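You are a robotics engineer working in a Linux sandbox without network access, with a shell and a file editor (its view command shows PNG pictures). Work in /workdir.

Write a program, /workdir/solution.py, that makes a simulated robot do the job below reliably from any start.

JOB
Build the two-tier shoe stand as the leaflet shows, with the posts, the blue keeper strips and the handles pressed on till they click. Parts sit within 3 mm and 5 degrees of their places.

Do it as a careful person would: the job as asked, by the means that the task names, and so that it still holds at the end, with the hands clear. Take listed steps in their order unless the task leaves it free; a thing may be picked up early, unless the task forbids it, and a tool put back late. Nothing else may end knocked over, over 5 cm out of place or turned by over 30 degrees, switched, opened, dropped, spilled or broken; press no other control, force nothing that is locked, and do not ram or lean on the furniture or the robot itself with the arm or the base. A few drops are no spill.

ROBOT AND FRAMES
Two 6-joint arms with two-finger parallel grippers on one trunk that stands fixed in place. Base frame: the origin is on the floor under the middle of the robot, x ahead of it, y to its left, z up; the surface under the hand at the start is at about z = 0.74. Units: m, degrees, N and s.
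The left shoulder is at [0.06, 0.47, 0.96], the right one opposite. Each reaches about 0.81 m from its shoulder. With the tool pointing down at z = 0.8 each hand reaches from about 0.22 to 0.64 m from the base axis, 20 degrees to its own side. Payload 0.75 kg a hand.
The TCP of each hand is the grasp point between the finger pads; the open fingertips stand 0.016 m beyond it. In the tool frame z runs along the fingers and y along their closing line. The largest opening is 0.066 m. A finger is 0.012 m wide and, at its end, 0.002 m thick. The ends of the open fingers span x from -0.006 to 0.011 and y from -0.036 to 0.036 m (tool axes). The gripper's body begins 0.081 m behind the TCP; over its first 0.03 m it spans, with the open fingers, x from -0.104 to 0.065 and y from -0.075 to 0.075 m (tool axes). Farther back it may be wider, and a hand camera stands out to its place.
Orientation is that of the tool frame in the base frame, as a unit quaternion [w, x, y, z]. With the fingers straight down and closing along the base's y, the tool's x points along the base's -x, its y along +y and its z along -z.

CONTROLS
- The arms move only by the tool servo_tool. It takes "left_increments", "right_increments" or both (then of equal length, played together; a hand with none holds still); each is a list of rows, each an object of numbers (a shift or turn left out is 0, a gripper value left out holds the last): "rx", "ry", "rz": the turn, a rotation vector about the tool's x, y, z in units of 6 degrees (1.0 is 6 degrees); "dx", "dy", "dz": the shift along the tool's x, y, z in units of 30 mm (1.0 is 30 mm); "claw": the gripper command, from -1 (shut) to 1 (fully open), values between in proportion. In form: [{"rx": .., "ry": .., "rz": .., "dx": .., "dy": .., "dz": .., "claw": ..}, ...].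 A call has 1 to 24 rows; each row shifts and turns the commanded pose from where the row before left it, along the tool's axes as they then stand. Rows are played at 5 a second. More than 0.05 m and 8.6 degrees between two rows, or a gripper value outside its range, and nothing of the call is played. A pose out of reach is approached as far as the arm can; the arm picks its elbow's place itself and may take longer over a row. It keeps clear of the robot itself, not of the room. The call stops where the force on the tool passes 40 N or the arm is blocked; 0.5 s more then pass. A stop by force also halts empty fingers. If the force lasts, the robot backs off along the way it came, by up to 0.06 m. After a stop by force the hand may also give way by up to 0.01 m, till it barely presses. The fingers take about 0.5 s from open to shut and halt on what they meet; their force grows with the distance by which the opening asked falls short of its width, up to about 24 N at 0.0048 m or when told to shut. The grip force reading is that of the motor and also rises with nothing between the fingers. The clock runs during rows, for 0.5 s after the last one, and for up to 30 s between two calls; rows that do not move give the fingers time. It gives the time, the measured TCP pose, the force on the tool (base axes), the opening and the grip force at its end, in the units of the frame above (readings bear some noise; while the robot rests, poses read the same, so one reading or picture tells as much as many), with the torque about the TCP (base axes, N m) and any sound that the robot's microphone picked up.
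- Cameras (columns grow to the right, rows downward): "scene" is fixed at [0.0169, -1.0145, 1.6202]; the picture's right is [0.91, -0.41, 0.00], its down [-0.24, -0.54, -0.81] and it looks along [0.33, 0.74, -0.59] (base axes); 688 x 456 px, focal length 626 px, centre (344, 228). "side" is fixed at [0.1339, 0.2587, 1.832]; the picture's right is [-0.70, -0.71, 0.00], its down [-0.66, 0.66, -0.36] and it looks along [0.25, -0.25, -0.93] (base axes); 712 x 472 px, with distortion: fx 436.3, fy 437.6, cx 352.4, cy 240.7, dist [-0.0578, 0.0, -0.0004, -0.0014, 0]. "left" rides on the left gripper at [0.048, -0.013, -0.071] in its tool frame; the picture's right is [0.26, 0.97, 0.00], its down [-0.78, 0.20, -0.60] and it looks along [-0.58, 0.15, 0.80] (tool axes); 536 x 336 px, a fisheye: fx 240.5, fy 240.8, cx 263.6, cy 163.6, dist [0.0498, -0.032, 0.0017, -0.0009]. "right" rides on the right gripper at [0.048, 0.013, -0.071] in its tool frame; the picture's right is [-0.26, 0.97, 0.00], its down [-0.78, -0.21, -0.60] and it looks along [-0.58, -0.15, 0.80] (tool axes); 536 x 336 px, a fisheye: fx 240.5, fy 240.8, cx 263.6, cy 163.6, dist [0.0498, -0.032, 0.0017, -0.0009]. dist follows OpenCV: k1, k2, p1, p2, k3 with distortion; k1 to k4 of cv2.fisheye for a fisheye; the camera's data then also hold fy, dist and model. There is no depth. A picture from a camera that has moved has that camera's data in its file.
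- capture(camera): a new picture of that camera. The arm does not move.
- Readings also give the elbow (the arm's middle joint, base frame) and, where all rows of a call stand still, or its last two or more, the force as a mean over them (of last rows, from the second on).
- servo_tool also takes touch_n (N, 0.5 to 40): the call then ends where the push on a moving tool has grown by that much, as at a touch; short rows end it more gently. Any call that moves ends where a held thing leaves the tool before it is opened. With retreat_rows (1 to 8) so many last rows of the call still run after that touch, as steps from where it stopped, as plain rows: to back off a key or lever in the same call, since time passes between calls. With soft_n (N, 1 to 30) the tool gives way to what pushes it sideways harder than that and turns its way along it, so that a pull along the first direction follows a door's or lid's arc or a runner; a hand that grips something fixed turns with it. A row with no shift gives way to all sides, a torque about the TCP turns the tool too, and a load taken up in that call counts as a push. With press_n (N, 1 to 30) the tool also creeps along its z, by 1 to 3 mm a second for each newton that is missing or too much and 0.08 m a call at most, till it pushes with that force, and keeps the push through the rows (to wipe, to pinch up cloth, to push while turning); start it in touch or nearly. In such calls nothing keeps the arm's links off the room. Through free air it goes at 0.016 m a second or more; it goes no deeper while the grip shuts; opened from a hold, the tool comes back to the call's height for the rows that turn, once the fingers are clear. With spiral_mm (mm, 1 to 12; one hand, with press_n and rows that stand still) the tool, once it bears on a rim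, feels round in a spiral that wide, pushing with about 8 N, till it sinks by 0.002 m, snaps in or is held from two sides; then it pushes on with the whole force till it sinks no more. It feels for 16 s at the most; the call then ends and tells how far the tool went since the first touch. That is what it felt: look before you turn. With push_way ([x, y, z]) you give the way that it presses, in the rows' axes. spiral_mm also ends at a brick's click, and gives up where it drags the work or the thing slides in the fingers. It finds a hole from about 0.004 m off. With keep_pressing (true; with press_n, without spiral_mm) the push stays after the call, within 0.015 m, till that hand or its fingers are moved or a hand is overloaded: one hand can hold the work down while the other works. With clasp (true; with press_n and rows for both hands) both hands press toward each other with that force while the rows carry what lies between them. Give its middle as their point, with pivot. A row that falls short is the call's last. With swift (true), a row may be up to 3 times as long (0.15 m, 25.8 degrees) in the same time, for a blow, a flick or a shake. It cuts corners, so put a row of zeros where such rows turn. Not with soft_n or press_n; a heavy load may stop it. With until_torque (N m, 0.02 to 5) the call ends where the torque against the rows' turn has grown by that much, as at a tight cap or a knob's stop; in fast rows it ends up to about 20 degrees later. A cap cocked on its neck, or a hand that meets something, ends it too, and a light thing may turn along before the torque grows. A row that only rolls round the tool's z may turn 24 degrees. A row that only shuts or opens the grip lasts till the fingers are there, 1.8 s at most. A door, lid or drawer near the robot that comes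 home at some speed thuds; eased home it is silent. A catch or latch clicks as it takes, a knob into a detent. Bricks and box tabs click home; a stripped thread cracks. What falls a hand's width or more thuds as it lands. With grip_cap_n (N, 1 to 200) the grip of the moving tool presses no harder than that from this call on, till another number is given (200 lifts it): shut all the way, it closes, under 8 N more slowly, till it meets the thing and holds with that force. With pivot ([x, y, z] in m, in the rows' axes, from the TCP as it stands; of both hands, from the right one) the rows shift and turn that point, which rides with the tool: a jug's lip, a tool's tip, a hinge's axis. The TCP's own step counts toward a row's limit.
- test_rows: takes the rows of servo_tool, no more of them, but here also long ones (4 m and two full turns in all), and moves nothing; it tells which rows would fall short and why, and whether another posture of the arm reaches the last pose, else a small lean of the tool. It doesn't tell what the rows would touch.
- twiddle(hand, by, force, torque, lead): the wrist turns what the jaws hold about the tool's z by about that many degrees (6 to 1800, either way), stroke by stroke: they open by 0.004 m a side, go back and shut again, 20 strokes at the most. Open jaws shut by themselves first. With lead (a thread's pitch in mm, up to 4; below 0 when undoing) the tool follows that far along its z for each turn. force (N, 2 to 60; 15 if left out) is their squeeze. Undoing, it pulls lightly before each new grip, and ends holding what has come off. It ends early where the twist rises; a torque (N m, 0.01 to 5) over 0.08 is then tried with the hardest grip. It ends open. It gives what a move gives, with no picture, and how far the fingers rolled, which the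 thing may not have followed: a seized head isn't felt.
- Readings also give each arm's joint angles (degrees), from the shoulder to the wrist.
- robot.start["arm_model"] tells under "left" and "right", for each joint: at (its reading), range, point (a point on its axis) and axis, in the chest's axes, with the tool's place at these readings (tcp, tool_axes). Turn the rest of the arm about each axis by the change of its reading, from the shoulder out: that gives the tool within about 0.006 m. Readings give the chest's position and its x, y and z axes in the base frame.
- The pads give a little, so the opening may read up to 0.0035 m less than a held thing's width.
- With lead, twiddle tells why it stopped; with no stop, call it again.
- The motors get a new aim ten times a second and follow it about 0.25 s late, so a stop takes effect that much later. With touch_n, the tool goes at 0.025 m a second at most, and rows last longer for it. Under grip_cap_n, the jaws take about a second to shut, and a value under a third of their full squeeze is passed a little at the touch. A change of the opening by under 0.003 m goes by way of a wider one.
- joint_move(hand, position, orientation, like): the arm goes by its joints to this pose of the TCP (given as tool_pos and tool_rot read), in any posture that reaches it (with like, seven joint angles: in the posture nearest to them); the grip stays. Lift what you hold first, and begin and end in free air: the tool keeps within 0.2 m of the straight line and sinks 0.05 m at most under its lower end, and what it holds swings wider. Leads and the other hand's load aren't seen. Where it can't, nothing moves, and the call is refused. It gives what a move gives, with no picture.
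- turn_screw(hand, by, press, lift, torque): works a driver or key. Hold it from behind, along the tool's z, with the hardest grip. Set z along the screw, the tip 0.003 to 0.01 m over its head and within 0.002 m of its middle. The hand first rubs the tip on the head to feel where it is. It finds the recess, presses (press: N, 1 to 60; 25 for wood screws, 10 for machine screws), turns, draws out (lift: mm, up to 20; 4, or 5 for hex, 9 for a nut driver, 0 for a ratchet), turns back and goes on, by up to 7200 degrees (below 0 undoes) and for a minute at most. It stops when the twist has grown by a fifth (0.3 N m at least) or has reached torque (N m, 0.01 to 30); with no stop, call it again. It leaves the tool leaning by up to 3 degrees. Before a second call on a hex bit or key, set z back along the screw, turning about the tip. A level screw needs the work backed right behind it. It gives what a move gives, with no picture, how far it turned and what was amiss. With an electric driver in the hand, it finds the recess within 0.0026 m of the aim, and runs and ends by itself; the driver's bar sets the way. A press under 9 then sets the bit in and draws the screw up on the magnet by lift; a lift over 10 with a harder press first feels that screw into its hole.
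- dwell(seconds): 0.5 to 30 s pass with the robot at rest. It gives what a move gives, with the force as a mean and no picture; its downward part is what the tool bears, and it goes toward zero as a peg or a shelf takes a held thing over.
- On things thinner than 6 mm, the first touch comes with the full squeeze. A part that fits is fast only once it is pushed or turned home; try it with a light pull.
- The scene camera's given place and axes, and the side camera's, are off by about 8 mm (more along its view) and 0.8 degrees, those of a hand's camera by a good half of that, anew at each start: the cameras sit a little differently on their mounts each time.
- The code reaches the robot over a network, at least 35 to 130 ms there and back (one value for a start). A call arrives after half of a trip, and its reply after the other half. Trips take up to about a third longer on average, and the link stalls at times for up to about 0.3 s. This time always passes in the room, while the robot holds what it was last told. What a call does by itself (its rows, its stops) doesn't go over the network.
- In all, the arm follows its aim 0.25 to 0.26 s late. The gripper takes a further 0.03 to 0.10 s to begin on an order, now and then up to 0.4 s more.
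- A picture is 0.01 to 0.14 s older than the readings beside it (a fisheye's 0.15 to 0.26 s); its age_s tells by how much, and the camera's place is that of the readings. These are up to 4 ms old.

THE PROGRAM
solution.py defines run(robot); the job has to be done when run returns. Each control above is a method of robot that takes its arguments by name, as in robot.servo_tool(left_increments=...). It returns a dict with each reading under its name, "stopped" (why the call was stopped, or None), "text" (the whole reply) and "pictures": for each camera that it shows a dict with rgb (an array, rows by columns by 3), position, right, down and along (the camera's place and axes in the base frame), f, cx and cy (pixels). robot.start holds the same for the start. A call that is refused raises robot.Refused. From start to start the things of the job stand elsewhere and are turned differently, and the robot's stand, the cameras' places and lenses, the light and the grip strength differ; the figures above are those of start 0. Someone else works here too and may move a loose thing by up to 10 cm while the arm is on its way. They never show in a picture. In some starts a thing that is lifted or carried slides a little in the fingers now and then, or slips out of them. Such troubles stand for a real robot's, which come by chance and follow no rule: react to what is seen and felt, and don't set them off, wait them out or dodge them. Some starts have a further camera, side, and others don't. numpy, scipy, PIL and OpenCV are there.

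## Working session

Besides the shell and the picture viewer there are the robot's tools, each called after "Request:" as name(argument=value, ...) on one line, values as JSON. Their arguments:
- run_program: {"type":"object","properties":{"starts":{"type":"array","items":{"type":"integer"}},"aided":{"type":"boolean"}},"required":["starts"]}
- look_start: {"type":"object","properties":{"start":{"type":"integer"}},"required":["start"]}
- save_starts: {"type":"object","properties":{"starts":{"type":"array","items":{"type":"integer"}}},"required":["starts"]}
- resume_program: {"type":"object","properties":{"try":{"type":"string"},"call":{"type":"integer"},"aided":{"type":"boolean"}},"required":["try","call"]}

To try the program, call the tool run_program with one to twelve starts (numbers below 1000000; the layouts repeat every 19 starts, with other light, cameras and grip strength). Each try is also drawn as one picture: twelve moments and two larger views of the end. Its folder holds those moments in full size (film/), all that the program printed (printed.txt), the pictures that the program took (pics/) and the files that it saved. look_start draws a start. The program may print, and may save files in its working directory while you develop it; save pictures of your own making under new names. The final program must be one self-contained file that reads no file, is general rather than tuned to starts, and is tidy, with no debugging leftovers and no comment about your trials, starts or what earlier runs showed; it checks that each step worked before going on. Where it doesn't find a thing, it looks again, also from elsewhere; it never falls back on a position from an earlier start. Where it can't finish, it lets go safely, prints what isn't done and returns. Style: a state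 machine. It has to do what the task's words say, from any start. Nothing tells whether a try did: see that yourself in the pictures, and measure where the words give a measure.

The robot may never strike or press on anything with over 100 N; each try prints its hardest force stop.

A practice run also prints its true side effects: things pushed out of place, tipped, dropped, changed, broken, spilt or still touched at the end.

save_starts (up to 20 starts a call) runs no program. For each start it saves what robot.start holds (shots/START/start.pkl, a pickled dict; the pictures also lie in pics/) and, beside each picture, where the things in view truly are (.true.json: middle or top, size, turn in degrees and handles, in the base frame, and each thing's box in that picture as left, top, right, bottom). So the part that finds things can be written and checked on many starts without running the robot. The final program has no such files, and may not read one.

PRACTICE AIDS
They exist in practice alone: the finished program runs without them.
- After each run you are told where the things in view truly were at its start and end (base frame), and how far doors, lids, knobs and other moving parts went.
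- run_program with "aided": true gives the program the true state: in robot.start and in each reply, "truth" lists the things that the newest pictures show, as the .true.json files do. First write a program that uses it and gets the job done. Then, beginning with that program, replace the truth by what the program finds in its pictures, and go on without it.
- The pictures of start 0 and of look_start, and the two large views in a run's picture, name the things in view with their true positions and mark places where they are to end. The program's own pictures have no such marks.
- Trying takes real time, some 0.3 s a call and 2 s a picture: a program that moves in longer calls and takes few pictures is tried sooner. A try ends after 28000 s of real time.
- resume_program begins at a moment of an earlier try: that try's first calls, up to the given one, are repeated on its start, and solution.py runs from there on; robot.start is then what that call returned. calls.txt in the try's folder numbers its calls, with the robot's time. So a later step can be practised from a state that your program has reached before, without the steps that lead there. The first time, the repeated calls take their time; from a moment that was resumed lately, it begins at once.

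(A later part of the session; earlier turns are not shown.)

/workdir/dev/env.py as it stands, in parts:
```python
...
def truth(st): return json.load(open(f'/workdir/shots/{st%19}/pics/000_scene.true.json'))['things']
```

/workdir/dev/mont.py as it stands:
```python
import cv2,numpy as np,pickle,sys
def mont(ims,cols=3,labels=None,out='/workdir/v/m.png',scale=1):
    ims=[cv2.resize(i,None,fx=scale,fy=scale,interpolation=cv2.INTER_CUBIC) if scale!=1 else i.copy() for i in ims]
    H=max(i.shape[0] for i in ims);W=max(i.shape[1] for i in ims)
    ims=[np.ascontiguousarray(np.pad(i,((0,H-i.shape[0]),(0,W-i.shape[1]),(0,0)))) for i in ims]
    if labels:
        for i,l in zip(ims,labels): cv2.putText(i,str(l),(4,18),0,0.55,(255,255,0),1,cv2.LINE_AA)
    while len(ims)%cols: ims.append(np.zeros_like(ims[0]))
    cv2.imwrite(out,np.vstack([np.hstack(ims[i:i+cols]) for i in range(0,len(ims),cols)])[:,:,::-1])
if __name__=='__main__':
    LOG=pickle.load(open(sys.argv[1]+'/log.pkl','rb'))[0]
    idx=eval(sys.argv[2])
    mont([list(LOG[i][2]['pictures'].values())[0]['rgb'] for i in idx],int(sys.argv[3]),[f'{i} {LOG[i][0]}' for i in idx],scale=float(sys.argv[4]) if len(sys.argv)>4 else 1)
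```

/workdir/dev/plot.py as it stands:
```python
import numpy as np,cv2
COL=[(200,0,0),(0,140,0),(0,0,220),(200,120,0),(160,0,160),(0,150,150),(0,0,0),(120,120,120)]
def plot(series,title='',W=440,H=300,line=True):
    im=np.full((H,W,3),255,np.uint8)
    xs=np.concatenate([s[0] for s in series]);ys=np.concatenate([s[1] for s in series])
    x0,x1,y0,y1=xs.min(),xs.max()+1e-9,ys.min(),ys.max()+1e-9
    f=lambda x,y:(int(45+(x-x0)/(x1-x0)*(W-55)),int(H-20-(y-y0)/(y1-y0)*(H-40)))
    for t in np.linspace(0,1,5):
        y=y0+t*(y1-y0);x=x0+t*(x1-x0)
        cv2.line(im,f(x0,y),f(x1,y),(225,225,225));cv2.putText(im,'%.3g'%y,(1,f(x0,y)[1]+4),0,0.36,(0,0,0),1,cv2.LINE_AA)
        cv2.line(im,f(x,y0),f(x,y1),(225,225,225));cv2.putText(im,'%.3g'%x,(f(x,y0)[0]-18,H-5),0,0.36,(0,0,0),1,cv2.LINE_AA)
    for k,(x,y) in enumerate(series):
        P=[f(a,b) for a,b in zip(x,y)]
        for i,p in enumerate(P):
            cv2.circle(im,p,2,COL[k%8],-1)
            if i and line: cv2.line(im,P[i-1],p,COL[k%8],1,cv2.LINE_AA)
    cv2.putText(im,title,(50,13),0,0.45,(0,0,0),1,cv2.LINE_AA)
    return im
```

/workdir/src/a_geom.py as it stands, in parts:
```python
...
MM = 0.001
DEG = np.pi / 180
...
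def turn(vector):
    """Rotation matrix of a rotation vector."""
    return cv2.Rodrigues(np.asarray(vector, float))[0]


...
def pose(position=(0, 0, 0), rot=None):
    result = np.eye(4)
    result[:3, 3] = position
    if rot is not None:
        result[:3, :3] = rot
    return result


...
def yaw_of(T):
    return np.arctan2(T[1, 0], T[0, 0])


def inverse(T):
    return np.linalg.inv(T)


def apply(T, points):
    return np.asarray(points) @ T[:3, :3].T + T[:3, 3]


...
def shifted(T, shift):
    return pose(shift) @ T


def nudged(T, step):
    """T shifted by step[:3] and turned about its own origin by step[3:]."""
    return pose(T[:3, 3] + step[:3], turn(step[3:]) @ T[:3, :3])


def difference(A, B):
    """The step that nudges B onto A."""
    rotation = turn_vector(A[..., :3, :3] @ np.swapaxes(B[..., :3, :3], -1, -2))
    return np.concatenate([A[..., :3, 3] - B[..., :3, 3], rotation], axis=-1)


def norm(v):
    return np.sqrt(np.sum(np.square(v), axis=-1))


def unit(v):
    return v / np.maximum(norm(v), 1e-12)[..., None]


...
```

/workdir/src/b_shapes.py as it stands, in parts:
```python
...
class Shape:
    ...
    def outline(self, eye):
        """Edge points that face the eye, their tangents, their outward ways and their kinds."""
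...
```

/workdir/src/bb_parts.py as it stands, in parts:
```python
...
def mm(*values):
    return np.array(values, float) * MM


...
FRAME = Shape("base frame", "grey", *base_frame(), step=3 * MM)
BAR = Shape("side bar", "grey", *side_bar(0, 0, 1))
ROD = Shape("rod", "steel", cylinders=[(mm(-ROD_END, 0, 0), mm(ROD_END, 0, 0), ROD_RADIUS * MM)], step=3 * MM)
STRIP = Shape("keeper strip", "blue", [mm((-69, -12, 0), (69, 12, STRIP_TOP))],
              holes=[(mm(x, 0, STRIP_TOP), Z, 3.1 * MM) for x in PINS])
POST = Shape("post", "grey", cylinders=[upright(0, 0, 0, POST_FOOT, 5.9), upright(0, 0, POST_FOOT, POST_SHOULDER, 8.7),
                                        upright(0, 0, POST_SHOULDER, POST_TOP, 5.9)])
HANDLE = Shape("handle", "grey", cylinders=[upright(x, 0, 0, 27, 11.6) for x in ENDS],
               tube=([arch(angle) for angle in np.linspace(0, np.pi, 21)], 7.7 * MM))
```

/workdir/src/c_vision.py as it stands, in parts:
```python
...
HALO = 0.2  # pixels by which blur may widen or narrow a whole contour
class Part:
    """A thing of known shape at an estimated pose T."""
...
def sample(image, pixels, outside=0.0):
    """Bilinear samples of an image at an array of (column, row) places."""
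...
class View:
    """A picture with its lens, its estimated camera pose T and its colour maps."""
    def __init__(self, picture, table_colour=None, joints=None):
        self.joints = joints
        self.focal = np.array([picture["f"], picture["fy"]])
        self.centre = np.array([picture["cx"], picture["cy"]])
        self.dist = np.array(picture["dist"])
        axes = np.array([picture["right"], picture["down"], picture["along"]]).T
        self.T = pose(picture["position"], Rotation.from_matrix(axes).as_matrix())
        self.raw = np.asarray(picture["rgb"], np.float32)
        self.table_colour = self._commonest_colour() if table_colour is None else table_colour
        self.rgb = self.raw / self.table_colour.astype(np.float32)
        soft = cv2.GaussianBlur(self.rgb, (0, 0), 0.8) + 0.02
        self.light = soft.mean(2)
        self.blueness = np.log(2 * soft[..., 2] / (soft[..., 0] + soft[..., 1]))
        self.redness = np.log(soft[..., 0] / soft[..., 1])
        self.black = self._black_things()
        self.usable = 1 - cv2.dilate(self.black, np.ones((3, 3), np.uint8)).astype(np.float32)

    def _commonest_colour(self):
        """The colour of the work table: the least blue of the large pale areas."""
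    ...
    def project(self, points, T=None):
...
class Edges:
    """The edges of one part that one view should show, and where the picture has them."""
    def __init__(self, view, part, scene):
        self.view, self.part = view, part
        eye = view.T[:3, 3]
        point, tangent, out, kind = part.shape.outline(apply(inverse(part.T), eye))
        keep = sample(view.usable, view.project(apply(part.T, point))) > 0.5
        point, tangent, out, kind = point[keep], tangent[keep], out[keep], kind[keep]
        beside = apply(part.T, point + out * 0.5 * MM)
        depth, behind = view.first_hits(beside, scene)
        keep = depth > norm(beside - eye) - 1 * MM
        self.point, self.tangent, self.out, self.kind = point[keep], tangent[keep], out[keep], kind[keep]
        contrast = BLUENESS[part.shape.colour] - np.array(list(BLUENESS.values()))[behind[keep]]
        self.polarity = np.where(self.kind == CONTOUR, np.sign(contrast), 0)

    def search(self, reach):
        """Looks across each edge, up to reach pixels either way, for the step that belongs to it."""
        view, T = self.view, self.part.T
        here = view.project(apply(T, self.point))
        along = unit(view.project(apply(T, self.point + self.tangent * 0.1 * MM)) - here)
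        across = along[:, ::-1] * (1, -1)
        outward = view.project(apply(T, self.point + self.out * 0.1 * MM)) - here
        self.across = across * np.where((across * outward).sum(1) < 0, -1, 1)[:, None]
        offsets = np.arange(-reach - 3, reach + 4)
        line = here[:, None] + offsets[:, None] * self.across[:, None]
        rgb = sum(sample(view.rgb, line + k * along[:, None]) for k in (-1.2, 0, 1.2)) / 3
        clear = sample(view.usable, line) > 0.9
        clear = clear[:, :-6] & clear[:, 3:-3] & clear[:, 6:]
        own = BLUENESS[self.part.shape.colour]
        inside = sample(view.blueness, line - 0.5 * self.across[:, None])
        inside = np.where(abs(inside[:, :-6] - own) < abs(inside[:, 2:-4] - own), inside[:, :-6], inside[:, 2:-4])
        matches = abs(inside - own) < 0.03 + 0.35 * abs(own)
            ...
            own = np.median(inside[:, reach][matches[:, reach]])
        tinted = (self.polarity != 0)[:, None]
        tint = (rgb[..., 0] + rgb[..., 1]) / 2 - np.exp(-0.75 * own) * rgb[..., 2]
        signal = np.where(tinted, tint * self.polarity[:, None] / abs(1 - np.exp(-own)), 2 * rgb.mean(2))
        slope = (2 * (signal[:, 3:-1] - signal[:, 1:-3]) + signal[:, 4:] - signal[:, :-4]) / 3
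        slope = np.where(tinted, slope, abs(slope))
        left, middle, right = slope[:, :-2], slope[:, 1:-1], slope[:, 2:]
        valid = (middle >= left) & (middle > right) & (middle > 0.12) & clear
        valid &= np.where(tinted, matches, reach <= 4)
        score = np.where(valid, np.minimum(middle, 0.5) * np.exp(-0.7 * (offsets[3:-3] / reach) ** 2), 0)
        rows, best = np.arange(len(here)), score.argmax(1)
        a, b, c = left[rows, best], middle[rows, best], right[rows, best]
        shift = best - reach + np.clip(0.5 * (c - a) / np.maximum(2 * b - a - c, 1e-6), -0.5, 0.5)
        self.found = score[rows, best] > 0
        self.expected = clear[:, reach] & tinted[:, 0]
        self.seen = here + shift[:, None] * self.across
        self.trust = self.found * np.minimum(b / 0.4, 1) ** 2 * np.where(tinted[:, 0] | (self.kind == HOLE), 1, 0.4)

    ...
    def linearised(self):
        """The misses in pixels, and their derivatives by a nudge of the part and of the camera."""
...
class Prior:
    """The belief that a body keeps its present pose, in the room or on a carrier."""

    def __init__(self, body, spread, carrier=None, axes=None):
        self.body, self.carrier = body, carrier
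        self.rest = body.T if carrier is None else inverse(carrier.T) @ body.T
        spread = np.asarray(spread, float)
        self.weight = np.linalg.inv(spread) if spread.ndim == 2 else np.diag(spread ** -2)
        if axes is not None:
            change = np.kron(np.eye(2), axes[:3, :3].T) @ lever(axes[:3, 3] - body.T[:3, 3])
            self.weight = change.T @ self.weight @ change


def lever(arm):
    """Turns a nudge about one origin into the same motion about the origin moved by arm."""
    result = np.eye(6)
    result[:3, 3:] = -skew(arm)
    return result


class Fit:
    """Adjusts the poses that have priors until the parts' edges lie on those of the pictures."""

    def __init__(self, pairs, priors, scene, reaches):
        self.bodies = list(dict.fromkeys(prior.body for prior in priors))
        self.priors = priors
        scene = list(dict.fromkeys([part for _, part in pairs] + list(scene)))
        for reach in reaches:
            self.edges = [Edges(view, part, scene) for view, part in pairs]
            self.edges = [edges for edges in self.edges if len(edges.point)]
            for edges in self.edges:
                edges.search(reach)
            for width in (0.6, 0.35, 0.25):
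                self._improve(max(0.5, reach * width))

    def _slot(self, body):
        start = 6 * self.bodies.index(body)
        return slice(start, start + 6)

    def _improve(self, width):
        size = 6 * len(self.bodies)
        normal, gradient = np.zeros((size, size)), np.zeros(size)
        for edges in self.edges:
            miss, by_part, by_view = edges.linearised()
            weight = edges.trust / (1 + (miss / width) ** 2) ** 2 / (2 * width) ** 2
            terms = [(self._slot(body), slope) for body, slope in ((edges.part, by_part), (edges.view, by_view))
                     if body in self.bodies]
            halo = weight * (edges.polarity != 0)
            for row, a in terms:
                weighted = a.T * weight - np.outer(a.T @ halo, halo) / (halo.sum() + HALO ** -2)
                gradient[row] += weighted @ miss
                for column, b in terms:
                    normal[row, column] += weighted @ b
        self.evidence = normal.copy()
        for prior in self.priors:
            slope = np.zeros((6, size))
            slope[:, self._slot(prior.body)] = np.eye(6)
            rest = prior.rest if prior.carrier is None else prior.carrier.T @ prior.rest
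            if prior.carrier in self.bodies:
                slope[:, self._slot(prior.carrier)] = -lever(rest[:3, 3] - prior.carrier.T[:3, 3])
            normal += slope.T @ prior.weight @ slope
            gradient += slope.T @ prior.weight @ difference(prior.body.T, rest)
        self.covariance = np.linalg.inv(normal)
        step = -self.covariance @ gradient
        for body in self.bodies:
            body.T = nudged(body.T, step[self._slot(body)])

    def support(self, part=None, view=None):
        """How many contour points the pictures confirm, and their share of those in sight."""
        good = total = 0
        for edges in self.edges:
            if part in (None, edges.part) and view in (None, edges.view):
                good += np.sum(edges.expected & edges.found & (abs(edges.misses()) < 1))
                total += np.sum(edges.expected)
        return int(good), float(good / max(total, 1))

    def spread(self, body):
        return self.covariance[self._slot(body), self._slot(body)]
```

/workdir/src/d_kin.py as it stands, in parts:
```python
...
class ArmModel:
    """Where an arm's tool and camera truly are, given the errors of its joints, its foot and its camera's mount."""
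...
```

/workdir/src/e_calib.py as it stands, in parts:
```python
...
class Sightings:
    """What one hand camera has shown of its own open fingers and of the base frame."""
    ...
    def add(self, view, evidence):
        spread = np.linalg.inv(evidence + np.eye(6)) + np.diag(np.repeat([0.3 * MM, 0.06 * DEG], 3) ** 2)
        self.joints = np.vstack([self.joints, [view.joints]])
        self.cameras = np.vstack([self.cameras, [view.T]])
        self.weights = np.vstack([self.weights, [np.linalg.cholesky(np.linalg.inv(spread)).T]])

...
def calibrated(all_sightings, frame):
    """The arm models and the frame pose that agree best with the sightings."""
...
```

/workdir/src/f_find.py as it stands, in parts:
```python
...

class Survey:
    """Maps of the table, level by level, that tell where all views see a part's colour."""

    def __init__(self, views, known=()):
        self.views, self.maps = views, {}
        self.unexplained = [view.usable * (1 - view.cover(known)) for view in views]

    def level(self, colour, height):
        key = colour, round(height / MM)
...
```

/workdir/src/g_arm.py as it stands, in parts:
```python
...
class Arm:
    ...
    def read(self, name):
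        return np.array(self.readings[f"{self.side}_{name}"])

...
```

View /workdir/v/m.png

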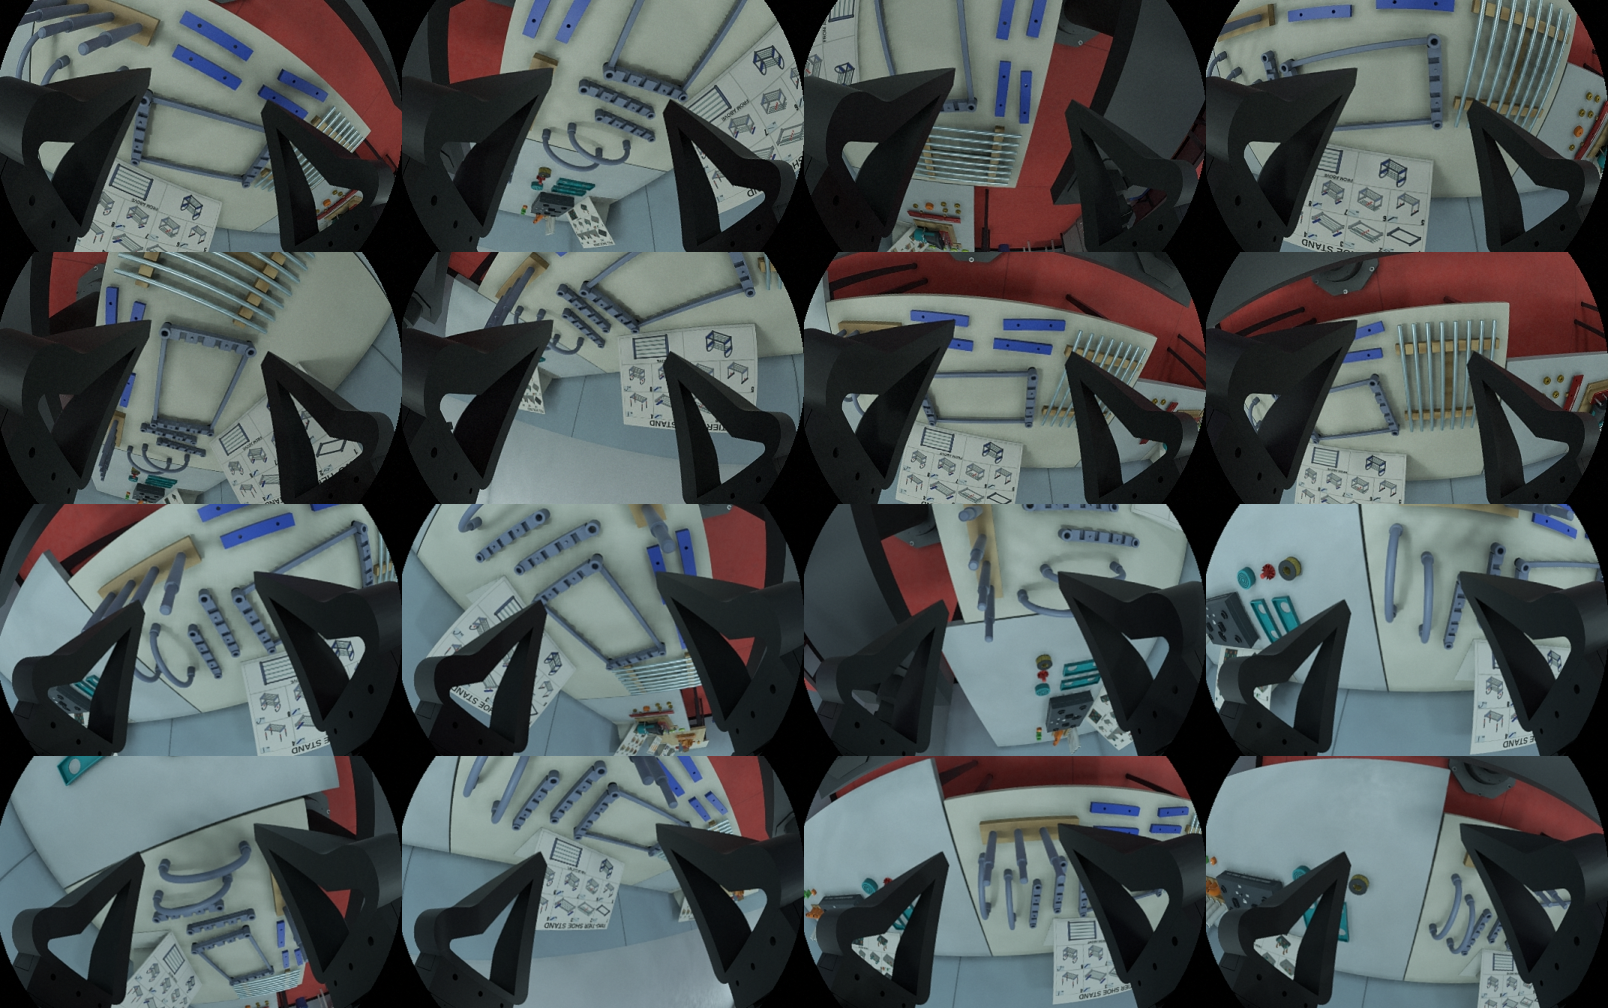

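```bash
cd /workdir; python3 - <<'E'
s=open('/workdir/src/c_vision.py').read()
s=s.replace('''        self.table_colour = self._commonest_colour() if table_colour is None else table_colour
        self.rgb = self.raw / self.table_colour.astype(np.float32)
''','''        self.balance(self._commonest_colour() if table_colour is None else table_colour)

    def balance(self, table_colour):
        """Scales the colours so that the table is white, and makes the maps."""
        rgb = self.raw / np.float32(table_colour)
        pixels = cv2.blur(rgb, (5, 5))[::4, ::4].reshape(-1, 3)
        white = pixels[(np.ptp(pixels, axis=1) < 0.04) & (pixels[:, 1] > 0.55), 1]
        self.table_colour = table_colour
        self.rgb = rgb / np.float32(np.percentile(white, 60) if len(white) > 200 else 1)
''')
s=s.replace('''    def search(self, reach):
        """Looks across each edge, up to reach pixels either way, for the step that belongs to it."""
        view, T = self.view, self.part.T
        here = view.project(apply(T, self.point))
        along = unit(view.project(apply(T, self.point + self.tangent * 0.1 * MM)) - here)
        across = along[:, ::-1] * (1, -1)
        outward = view.project(apply(T, self.point + self.out * 0.1 * MM)) - here
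        self.across = across * np.where((across * outward).sum(1) < 0, -1, 1)[:, None]
''','''        self.seen = view.project(apply(part.T, self.point))
        self.along = unit(view.project(apply(part.T, self.point + tangent[keep] * 0.1 * MM)) - self.seen)
        outward = view.project(apply(part.T, self.point + out[keep] * 0.1 * MM)) - self.seen
        across = self.along[:, ::-1] * (1, -1)
        self.across = across * np.where((across * outward).sum(1) < 0, -1, 1)[:, None]

    def search(self, reaches):
        """Looks across each edge point, up to its reach in pixels either way, for the step that belongs to it."""
        view, here, along = self.view, self.seen, self.along
        self.reaches, reach = reaches, int(np.ceil(reaches.max()))
''')
s=s.replace('self.point, self.tangent, self.out, self.kind = point[keep], tangent[keep], out[keep], kind[keep]','self.point, self.kind = point[keep], kind[keep]')
s=s.replace('''        valid &= np.where(tinted, matches, reach <= 4)
        score = np.where(valid, np.minimum(middle, 0.5) * np.exp(-0.7 * (offsets[3:-3] / reach) ** 2), 0)
''','''        stretch = offsets[3:-3] / reaches[:, None]
        valid &= np.where(tinted, matches, reaches[:, None] <= 4) & (abs(stretch) <= 1)
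        score = np.where(valid, np.minimum(middle, 0.5) * np.exp(-0.9 * stretch ** 2), 0)
''')
a=s.index('class Fit:');b=s.index('    def support')
s=s[:a]+'''class Fit:
    """Adjusts the poses that have priors until the parts' edges lie on those of the pictures."""

    def __init__(self, pairs, priors, scene=()):
        self.bodies = list(dict.fromkeys(prior.body for prior in priors))
        self.priors, self.edges = priors, []
        scene = list(dict.fromkeys([part for _, part in pairs] + list(scene)))
        self._improve()
        doubt = self.covariance
        for narrowing in (2.5, 1.5, 0.8, 0.4, 0.2, 0.0):
            self.edges = [Edges(view, part, scene) for view, part in pairs]
            self.edges = [edges for edges in self.edges if len(edges.point)]
            for edges in self.edges:
                slopes = self._linearised(edges)[1]
                pixels = np.minimum(np.sqrt(((slopes @ doubt) * slopes).sum(1)), 14)
                edges.search(np.maximum(narrowing * pixels, 2))
            for width in (0.6, 0.35, 0.25):
                self._improve(width)
            if all(edges.reaches.max() < 2.5 for edges in self.edges):
                break

    def _slot(self, body):
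        start = 6 * self.bodies.index(body)
        return slice(start, start + 6)

    def _linearised(self, edges):
        misses, by_part, by_view = edges.linearised()
        slopes = np.zeros((len(misses), 6 * len(self.bodies)))
        for body, slope in ((edges.part, by_part), (edges.view, by_view)):
            if body in self.bodies:
                slopes[:, self._slot(body)] = slope
        return misses, slopes

    def _improve(self, width=1.0):
        size = 6 * len(self.bodies)
        normal, gradient = np.zeros((size, size)), np.zeros(size)
        for edges in self.edges:
            misses, slopes = self._linearised(edges)
            scale = width * edges.reaches
            weight = edges.trust / (1 + (misses / scale) ** 2) ** 2 / (1.5 * scale) ** 2
            halo = weight * (edges.polarity != 0)
            weighted = slopes.T * weight - np.outer(slopes.T @ halo, halo) / (halo.sum() + HALO ** -2)
            gradient += weighted @ misses
            normal += weighted @ slopes
        self.evidence = normal.copy()
        for prior in self.priors:
            slope = np.zeros((6, size))
            slope[:, self._slot(prior.body)] = np.eye(6)
            rest = prior.rest if prior.carrier is None else prior.carrier.T @ prior.rest
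            if prior.carrier in self.bodies:
                slope[:, self._slot(prior.carrier)] = -lever(rest[:3, 3] - prior.carrier.T[:3, 3])
            normal += slope.T @ prior.weight @ slope
            gradient += slope.T @ prior.weight @ difference(prior.body.T, rest)
        self.covariance = np.linalg.inv(normal)
        step = -self.covariance @ gradient
        for body in self.bodies:
            body.T = nudged(body.T, step[self._slot(body)])

'''+s[b:]
s=s.replace('''    def spread(self, body):''','''    def merit(self, part):
        """The strength of all the part's confirmed edges, less a fine for those that the pictures lack."""
        return sum(np.sum(np.sqrt(edges.trust) * (abs(edges.misses()) < 0.8) - 0.25)
                   for edges in self.edges if edges.part is part)

    def spread(self, body):''')
s=s.replace('''    def __init__(self, body, spread, carrier=None, axes=None):
        self.body, self.carrier = body, carrier
        self.rest = body.T if carrier is None else inverse(carrier.T) @ body.T
        spread = np.asarray(spread, float)
        self.weight = np.linalg.inv(spread) if spread.ndim == 2 else np.diag(spread ** -2)
''','''    def __init__(self, body, millimetres, degrees, carrier=None, axes=None):
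        self.body, self.carrier = body, carrier
        self.rest = body.T if carrier is None else inverse(carrier.T) @ body.T
        self.weight = np.diag(np.r_[np.ones(3) * millimetres * MM, np.ones(3) * degrees * DEG] ** -2)
''')
open('/workdir/src/c_vision.py','w').write(s)

s=open('/workdir/src/f_find.py').read()
s=s.replace('self.views, self.maps = views, {}','self.views, self.known, self.maps = views, list(known), {}')
s=s.replace('''class Survey:''','''def rolled(degrees, axis=X, about=0 * X, height=None):
    """A turn about a point given in mm, which then lies at that height."""
    T = pose(mm(*about), turn(axis * degrees * DEG)) @ pose(-mm(*about))
    return T if height is None else shifted(T, mm(0, 0, height) - mm(*about))


# The ways in which each part may rest, the usual one first: its pose, and the levels (mm) at which to look for it.
RESTS = {
    FRAME: [(pose(), (17,))],
    STRIP: [(pose(), (6,)), (rolled(90, X, (0, 0, 6), 12), (6, 20))],
    BAR: [(pose(), (8,))],
    HANDLE: [(pose(), (12, 55, 85)), (rolled(90, X, (0, 0, 45), 10), (10,))],
    POST: [(pose(mm(0, 0, 6)), (55, 85, 120, 165)), (rolled(90, Y, (0, 0, 90), 9), (9,))],
    ROD: [(pose(mm(0, 0, 17)), (17,)), (pose(mm(0, 0, 5)), (5,))],
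}

# Poses of a part that give nearly the same outline.
LOOK_ALIKES = {
    BAR: [rolled(yaw, Z) @ rolled(roll, X, (0, 0, 13)) for roll in (0, 90, 180, 270) for yaw in (0, 180)],
    POST: [pose(), rolled(180, X, (0, 0, 90))],
}


def best_views(views, part, count):
    points = apply(part.T, part.shape.hull)
    sizes = [np.mean(sample(view.usable, view.project(points)) / norm(points - view.T[:3, 3]) ** 2) for view in views]
    return [views[k] for k in np.argsort(sizes)[::-1][:count] if sizes[k] > 0]


def overlaps(part, others):
    points = apply(part.T, part.shape.hull)
    return any(np.mean(cKDTree(apply(other.T, other.shape.skin)).query(points)[0] < 5 * MM) > 0.3 for other in others)


class Survey:''')
s=s.rstrip()+'''

    def confirmed(self, shape, T, tilt):
        """The part, fitted to the pictures' edges near that pose, or None if they don't show it."""
        views, fits = best_views(self.views, Part(shape, T), 5), {}
        cameras = [view.T for view in views]
        for twin in LOOK_ALIKES.get(shape, [pose()]):
            part = Part(shape, T @ twin)
            middle = pose(apply(part.T, shape.hull).mean(0), turn(Z * yaw_of(T)))
            priors = [Prior(part, (10 if shape is ROD else 3, 2.5, tilt), (tilt, tilt, 1.5), axes=middle)]
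            fit = Fit([(view, part) for view in views], priors + [Prior(view, 0.5, 0.08) for view in views], self.known)
            fits[part] = fit.merit(part), *fit.support(part)
            for view, camera in zip(views, cameras):
                view.T = camera
        part = max(fits, key=fits.get)
        trace("candidate", shape.name, np.round(part.T[:3, 3] / MM), sorted(np.round(list(fits.values()), 2).tolist())[::-1][:2])
        return part if fits[part][1] > 60 and fits[part][2] > 0.4 else None

    def find(self, shape, count, rests, tilt=0.5):
        """Up to count parts of a shape that are not known yet."""
        found = []
        matches = [match for rest, heights in rests for match in self.matches(shape, rest, mm(*heights), 4 * count + 4)]
        for _, T in sorted(matches, key=lambda match: -match[0]):
            if len(found) < count and not overlaps(Part(shape, T), self.known):
                trace("score", round(_, 2))
                part = self.confirmed(shape, T, tilt)
                if part and not overlaps(part, self.known):
                    found.append(part)
                    self.known.append(part)
        return found


def frame_fit(view, frame, millimetres, degrees):
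    """Fits a camera's pose to the frame; None if the picture doesn't confirm it."""
    fit = Fit([(view, frame)], [Prior(view, millimetres, degrees)])
    count, share = fit.support()
    return fit if count > 150 and share > 0.62 else None


def calibrate(models, all_views):
    """Finds the base frame in both arms' views; gives the corrected arm models and the frame, or None."""
    frame = Part(FRAME, pose())
    models, _ = calibrated([Sightings(model, views) for model, views in zip(models, all_views)], frame.T)
    all_sightings = [Sightings(model, views) for model, views in zip(models, all_views)]
    for seen, views in zip(all_sightings, all_views):
        finds = []
        for view in views:
            view.T = seen.model.camera(view.joints)
            for _, T in Survey([view]).matches(FRAME, pose(), mm(17), 1):
                T = T if T[0, 0] > 0 else T @ rolled(180, Z)
                fit = frame_fit(view, Part(FRAME, T), 8, 1.5)
                finds += [(np.prod(fit.support()), view, T, fit)] if fit else []
            if len(finds) == 3:
                break
        if not finds:
            return None
        _, view, T, fit = max(finds, key=lambda find: find[0])
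        if seen is all_sightings[0]:
            frame.T = T
        view.T = frame.T @ inverse(T) @ view.T
        seen.add(view, fit.evidence)
    for millimetres, degrees in ((8, 1.5), (5, 0.7)):
        models, frame.T = calibrated(all_sightings, frame.T)
        all_sightings = [Sightings(model, views) for model, views in zip(models, all_views)]
        for seen, views in zip(all_sightings, all_views):
            for view in views:
                view.T = seen.model.camera(view.joints)
                fit = frame_fit(view, frame, millimetres, degrees)
                if fit:
                    seen.add(view, fit.evidence)
    trace("sightings", [len(seen.joints) for seen in all_sightings])
    if min(len(seen.joints) for seen in all_sightings) < 4:
        return None
    models, frame.T = calibrated(all_sightings, frame.T)
    return models, frame

'''
open('/workdir/src/f_find.py','w').write(s)
open('/workdir/dev/env.py','a').write('def trace(*a): print(*a)\n')
E
cat > /tmp/a.py <<'E'
exec(open('dev/env.py').read())
cv2.setNumThreads(1)
TR=[]
def trace(*a): TR.append(a)
for st in map(int,sys.argv[1:]):
    log,N=pickle.load(open(f'runs/008_start{st}/log.pkl','rb'));old=pickle.load(open('dev/models005.pkl','rb'))
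    ms=[ArmModel(*old[10,side][:2]) for side in ('left','right')];t=time.time();TR.clear()
    VV=[[View(n[2],None,n[1]) for n in N if n[0]==sd] for sd in ('left','right')];o=f'== {st} '
    for V in VV:
        C=np.array([v.table_colour for v in V]);c=np.median(C/C[:,1:2],0)*np.median(C[:,1]);o+=str(np.round(C[:,2]/C[:,0]/c[2]*c[0],2))
        for v in V: v.balance(c)
    ms,F=calibrate(ms,VV);o+=f' {TR} {time.time()-t:.1f}s frame {np.round((F.T[:2,3]-truth(st)[0]["centre"][:2])*1e3,1)}\n'
    for m,V in zip(ms,VV):
        for v in V: v.T=m.camera(v.joints)
    sv=Survey(VV[0]+VV[1],[F])
    for sh,n in ((STRIP,4),(POST,4),(HANDLE,2),(BAR,2),(ROD,8)):
        TR.clear();t=time.time();P=sv.find(sh,n+1,RESTS[sh][:1]);tt=[x for x in truth(st) if sh.name in x['name']]
        o+=f'  {sh.name} {len(P)} {time.time()-t:.1f}s '+' '.join(f'{a[1]:.2f}/{b[3][0][2]:.2f}'+(f'({b[3][0][0]:.0f},{b[3][1][0]:.0f})' if len(b[3])>1 else '') for a,b in list(zip(TR[::2],TR[1::2]))[:n+3])
        if tt:
            E=[]
            for p in P[:n]:
                x=min(tt,key=lambda x:norm(p.T[:2,3]-x['centre'][:2]));E.append(np.round((p.T[:2,3]-x['centre'][:2])*1e3).astype(int).tolist()+([round((yaw_of(p.T)/DEG-x['yaw']+270)%360-180)] if sh is BAR else []))
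            o+=' '+str(E).replace(' ','')
        o+='\n';sv.known=[k for k in sv.known if k not in P[n:]]
    print(o,end='')
    pickle.dump(([(m.shoulder,m.stated_mount,np.r_[m.offsets,difference(m.foot,pose(m.shoulder)),difference(m.mount,m.stated_mount)]) for m in ms],[(p.shape.name,p.T) for p in sv.known]),open(f'dev/world{st}.pkl','wb'))
E
export OMP_NUM_THREADS=1 OPENBLAS_NUM_THREADS=1; timeout 500 python3 /tmp/a.py 22 23 25 & timeout 500 python3 /tmp/a.py 28 30 34; wait
```

```text
== 28 [1. 1. 1. 1. 1. 1. 1. 1.][1.   1.01 1.   1.   1.   1.   0.99 1.11] [('sightings', [8, 5])] 15.6s frame [ 5.9 -5.8]
  keeper strip 4 1.7s 0.83/0.98 0.77/0.98 0.75/0.95 0.75/0.98 0.46/0.31 0.46/0.28 0.41/0.18
  post 4 4.4s 0.55/0.82(398,198) 0.54/0.84(427,210) 0.48/0.02(-143,-149) 0.48/0.77(379,154) 0.45/0.72(337,171) 0.35/0.04(-163,-192) 0.34/0.02(-142,-158) [[4,-4],[3,-4],[3,-4],[3,-4]]
  handle 2 3.4s 0.62/0.94 0.58/0.99 0.34/0.10 0.32/0.01 0.31/0.02 [[3,-6],[-44,-79]]
  side bar 2 12.2s 0.75/0.99(973,800) 0.71/0.98(875,761) 0.32/0.07(-128,-160) 0.26/0.14(-176,-216) 0.21/0.36(-29,-41) [[4,-6,0],[3,-6,0]]
  rod 8 3.9s 0.59/0.97 0.52/0.97 0.51/0.97 0.51/0.97 0.47/0.81 0.46/0.87 0.40/0.81 0.39/0.85 0.24/0.02 0.24/0.01 0.20/0.15 [[9,-5],[9,-4],[9,-4],[9,-5],[10,-3],[9,-4],[10,-3],[9,-3]]
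== 30 [1. 1. 1. 1. 1. 1. 1. 1.][1. 1. 1. 1. 1. 1. 1. 1.] [('sightings', [8, 8])] 11.9s frame [ 1.1 -2. ]
  keeper strip 4 1.1s 0.86/0.99 0.85/0.98 0.84/0.98 0.84/0.96 0.18/0.00 0.17/0.00 0.17/0.00
  post 4 3.6s 0.54/0.74(358,176) 0.49/0.72(314,152) 0.47/0.72(193,63) 0.42/0.04(-169,-179) 0.41/0.03(-147,-158) 0.40/0.82(248,106) 0.29/0.05(-134,-145) [[1,-2],[0,-1],[0,-1],[0,-2]]
  handle 2 3.1s 0.56/0.99 0.51/0.99 0.30/0.02 0.29/0.02 0.29/0.00 [[0,-2],[-49,-75]]
  side bar 2 8.9s 0.72/0.99(821,747) 0.71/0.98(793,679) 0.19/0.39(-22,-35) 0.18/0.34(110,67) 0.18/0.35(72,63) [[0,-2,0],[0,-2,0]]
  rod 8 2.2s 0.64/0.97 0.61/0.95 0.60/0.93 0.58/0.95 0.57/0.95 0.57/0.93 0.55/0.94 0.54/0.96 0.17/0.53 0.17/0.29 0.16/0.06 [[1,-1],[2,-1],[2,-1],[3,-1],[2,-1],[3,-1],[2,-1],[3,-1]]
== 34 [1.   1.   1.01 1.   1.   1.   0.99 1.  ][1. 1. 1. 1. 1. 1. 1. 1.] [('sightings', [8, 8])] 12.8s frame [-9.2  1.2]
  keeper strip 4 0.7s 0.85/0.95 0.80/0.90 0.79/0.88 0.79/0.86 0.19/0.00 0.19/0.00 0.18/0.00
  post 4 2.5s 0.51/0.70(297,106) 0.49/0.66(226,106) 0.45/0.66(193,57) 0.44/0.03(-195,-202) 0.43/0.79(286,148) 0.29/0.01(-214,-226) 0.29/0.01(-195,-205) [[-9,1],[-10,1],[-9,0],[-10,1]]
  handle 2 3.6s 0.45/0.97 0.38/0.94 0.30/0.00 0.29/0.01 0.25/0.01 [[-9,0],[-91,-79]]
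  side bar 2 6.2s 0.73/1.00(843,741) 0.68/0.98(881,739) 0.20/0.26(-9,-53) 0.19/0.30(77,72) 0.16/0.20(-131,-162) [[-10,1,0],[-9,1,0]]
  rod 8 3.3s 0.63/0.92 0.60/0.88 0.56/0.79 0.56/0.94 0.55/0.89 0.55/0.92 0.53/0.85 0.52/0.86 0.41/0.00 0.37/0.02 0.17/0.14 [[-9,1],[-10,1],[-8,1],[-8,1],[-8,1],[-9,1],[-9,1],[-10,1]]
== 22 [1. 1. 1. 1. 1. 1. 1. 1.][1.   1.01 1.   1.01 1.   1.   1.   1.  ] [('sightings', [8, 8])] 13.6s frame [ 2.5 10.3]
  keeper strip 4 1.3s 0.88/0.98 0.87/0.99 0.85/0.98 0.83/0.97 0.20/0.22 0.19/0.00 0.18/0.00
  post 4 3.7s 0.51/0.67(292,116) 0.49/0.75(357,141) 0.44/0.04(-165,-173) 0.43/0.71(233,92) 0.43/0.80(207,85) 0.41/0.03(-160,-176) 0.31/0.01(-190,-210) [[10,6],[7,6],[9,7],[8,7]]
  handle 2 2.9s 0.59/0.97 0.55/0.93 0.29/0.01 0.29/0.01 0.28/0.01 [[8,9],[67,-62]]
  side bar 2 9.0s 0.75/0.98(821,646) 0.71/0.99(945,795) 0.41/0.06(-225,-260) 0.20/0.29(61,36) 0.16/0.32(-17,-21) [[6,9,1],[8,10,1]]
  rod 8 2.1s 0.62/0.93 0.60/0.95 0.59/0.92 0.59/0.98 0.58/0.97 0.58/0.97 0.56/0.92 0.54/0.94 0.49/0.06 0.24/0.03 0.21/0.02 [[-2,10],[-2,10],[-1,10],[-3,10],[-4,10],[-3,10],[-2,10],[-2,10]]
== 23 [1. 1. 1. 1. 1. 1. 1. 1.][1. 1. 1. 1. 1. 1. 1. 1.] [('sightings', [8, 7])] 15.5s frame [ 1.1 -0. ]
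  keeper strip 4 1.3s 0.81/0.97 0.80/0.98 0.80/0.99 0.74/0.98 0.40/0.19 0.38/0.39 0.38/0.36
  post 4 3.1s 0.50/0.67(221,89) 0.46/0.75(335,166) 0.44/0.02(-211,-229) 0.42/0.71(212,86) 0.39/0.72(275,120) 0.33/0.04(-161,-176) 0.30/0.02(-158,-176) [[3,-2],[2,0],[3,-1],[3,-1]]
  handle 2 2.3s 0.60/0.89 0.59/0.97 0.29/0.04 0.28/0.00 0.27/0.01 [[3,0],[18,-71]]
  side bar 2 11.4s 0.77/0.98(944,787) 0.70/0.99(870,706) 0.33/0.04(-190,-201) 0.23/0.05(-244,-249) 0.23/0.09(-184,-186) [[2,0,0],[3,0,0]]
  rod 8 3.4s 0.62/0.98 0.54/0.97 0.53/0.95 0.52/0.73 0.51/0.97 0.42/0.79 0.41/0.79 0.41/0.73 0.33/0.31 0.33/0.35 0.30/0.13 [[1,0],[1,0],[1,0],[0,1],[1,0],[1,1],[0,0],[0,1]]
== 25 [1. 1. 1. 1. 1. 1. 1. 1.][1.   1.   1.   1.   1.   1.   1.   1.11] [('sightings', [8, 6])] 15.1s frame [ 1.2 -2.4]
  keeper strip 4 1.3s 0.82/0.98 0.81/0.89 0.73/0.99 0.63/0.99 0.43/0.32 0.37/0.18 0.34/0.14
  post 4 3.7s 0.47/0.57(177,59) 0.46/0.02(-122,-131) 0.45/0.80(339,192) 0.43/0.70(243,93) 0.40/0.72(283,128) 0.32/0.02(-173,-188) 0.32/0.01(-144,-164) [[0,-3],[0,-3],[1,-3],[1,-3]]
  handle 2 3.5s 0.62/1.00 0.61/0.94 0.30/0.01 0.30/0.06 0.30/0.01 [[-57,-68],[0,-3]]
  side bar 2 10.0s 0.77/0.99(975,805) 0.76/0.99(894,791) 0.26/0.21(-125,-178) 0.26/0.11(-215,-221) 0.25/0.04(-168,-181) [[1,-3,0],[0,-3,0]]
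  rod 8 2.8s 0.61/0.98 0.57/0.98 0.53/0.86 0.51/0.98 0.48/0.77 0.47/0.81 0.42/0.81 0.39/0.82 0.34/0.02 0.34/0.14 0.23/0.00 [[2,-3],[1,-3],[2,-3],[3,-3],[2,-2],[2,-2],[2,-2],[2,-2]]
```

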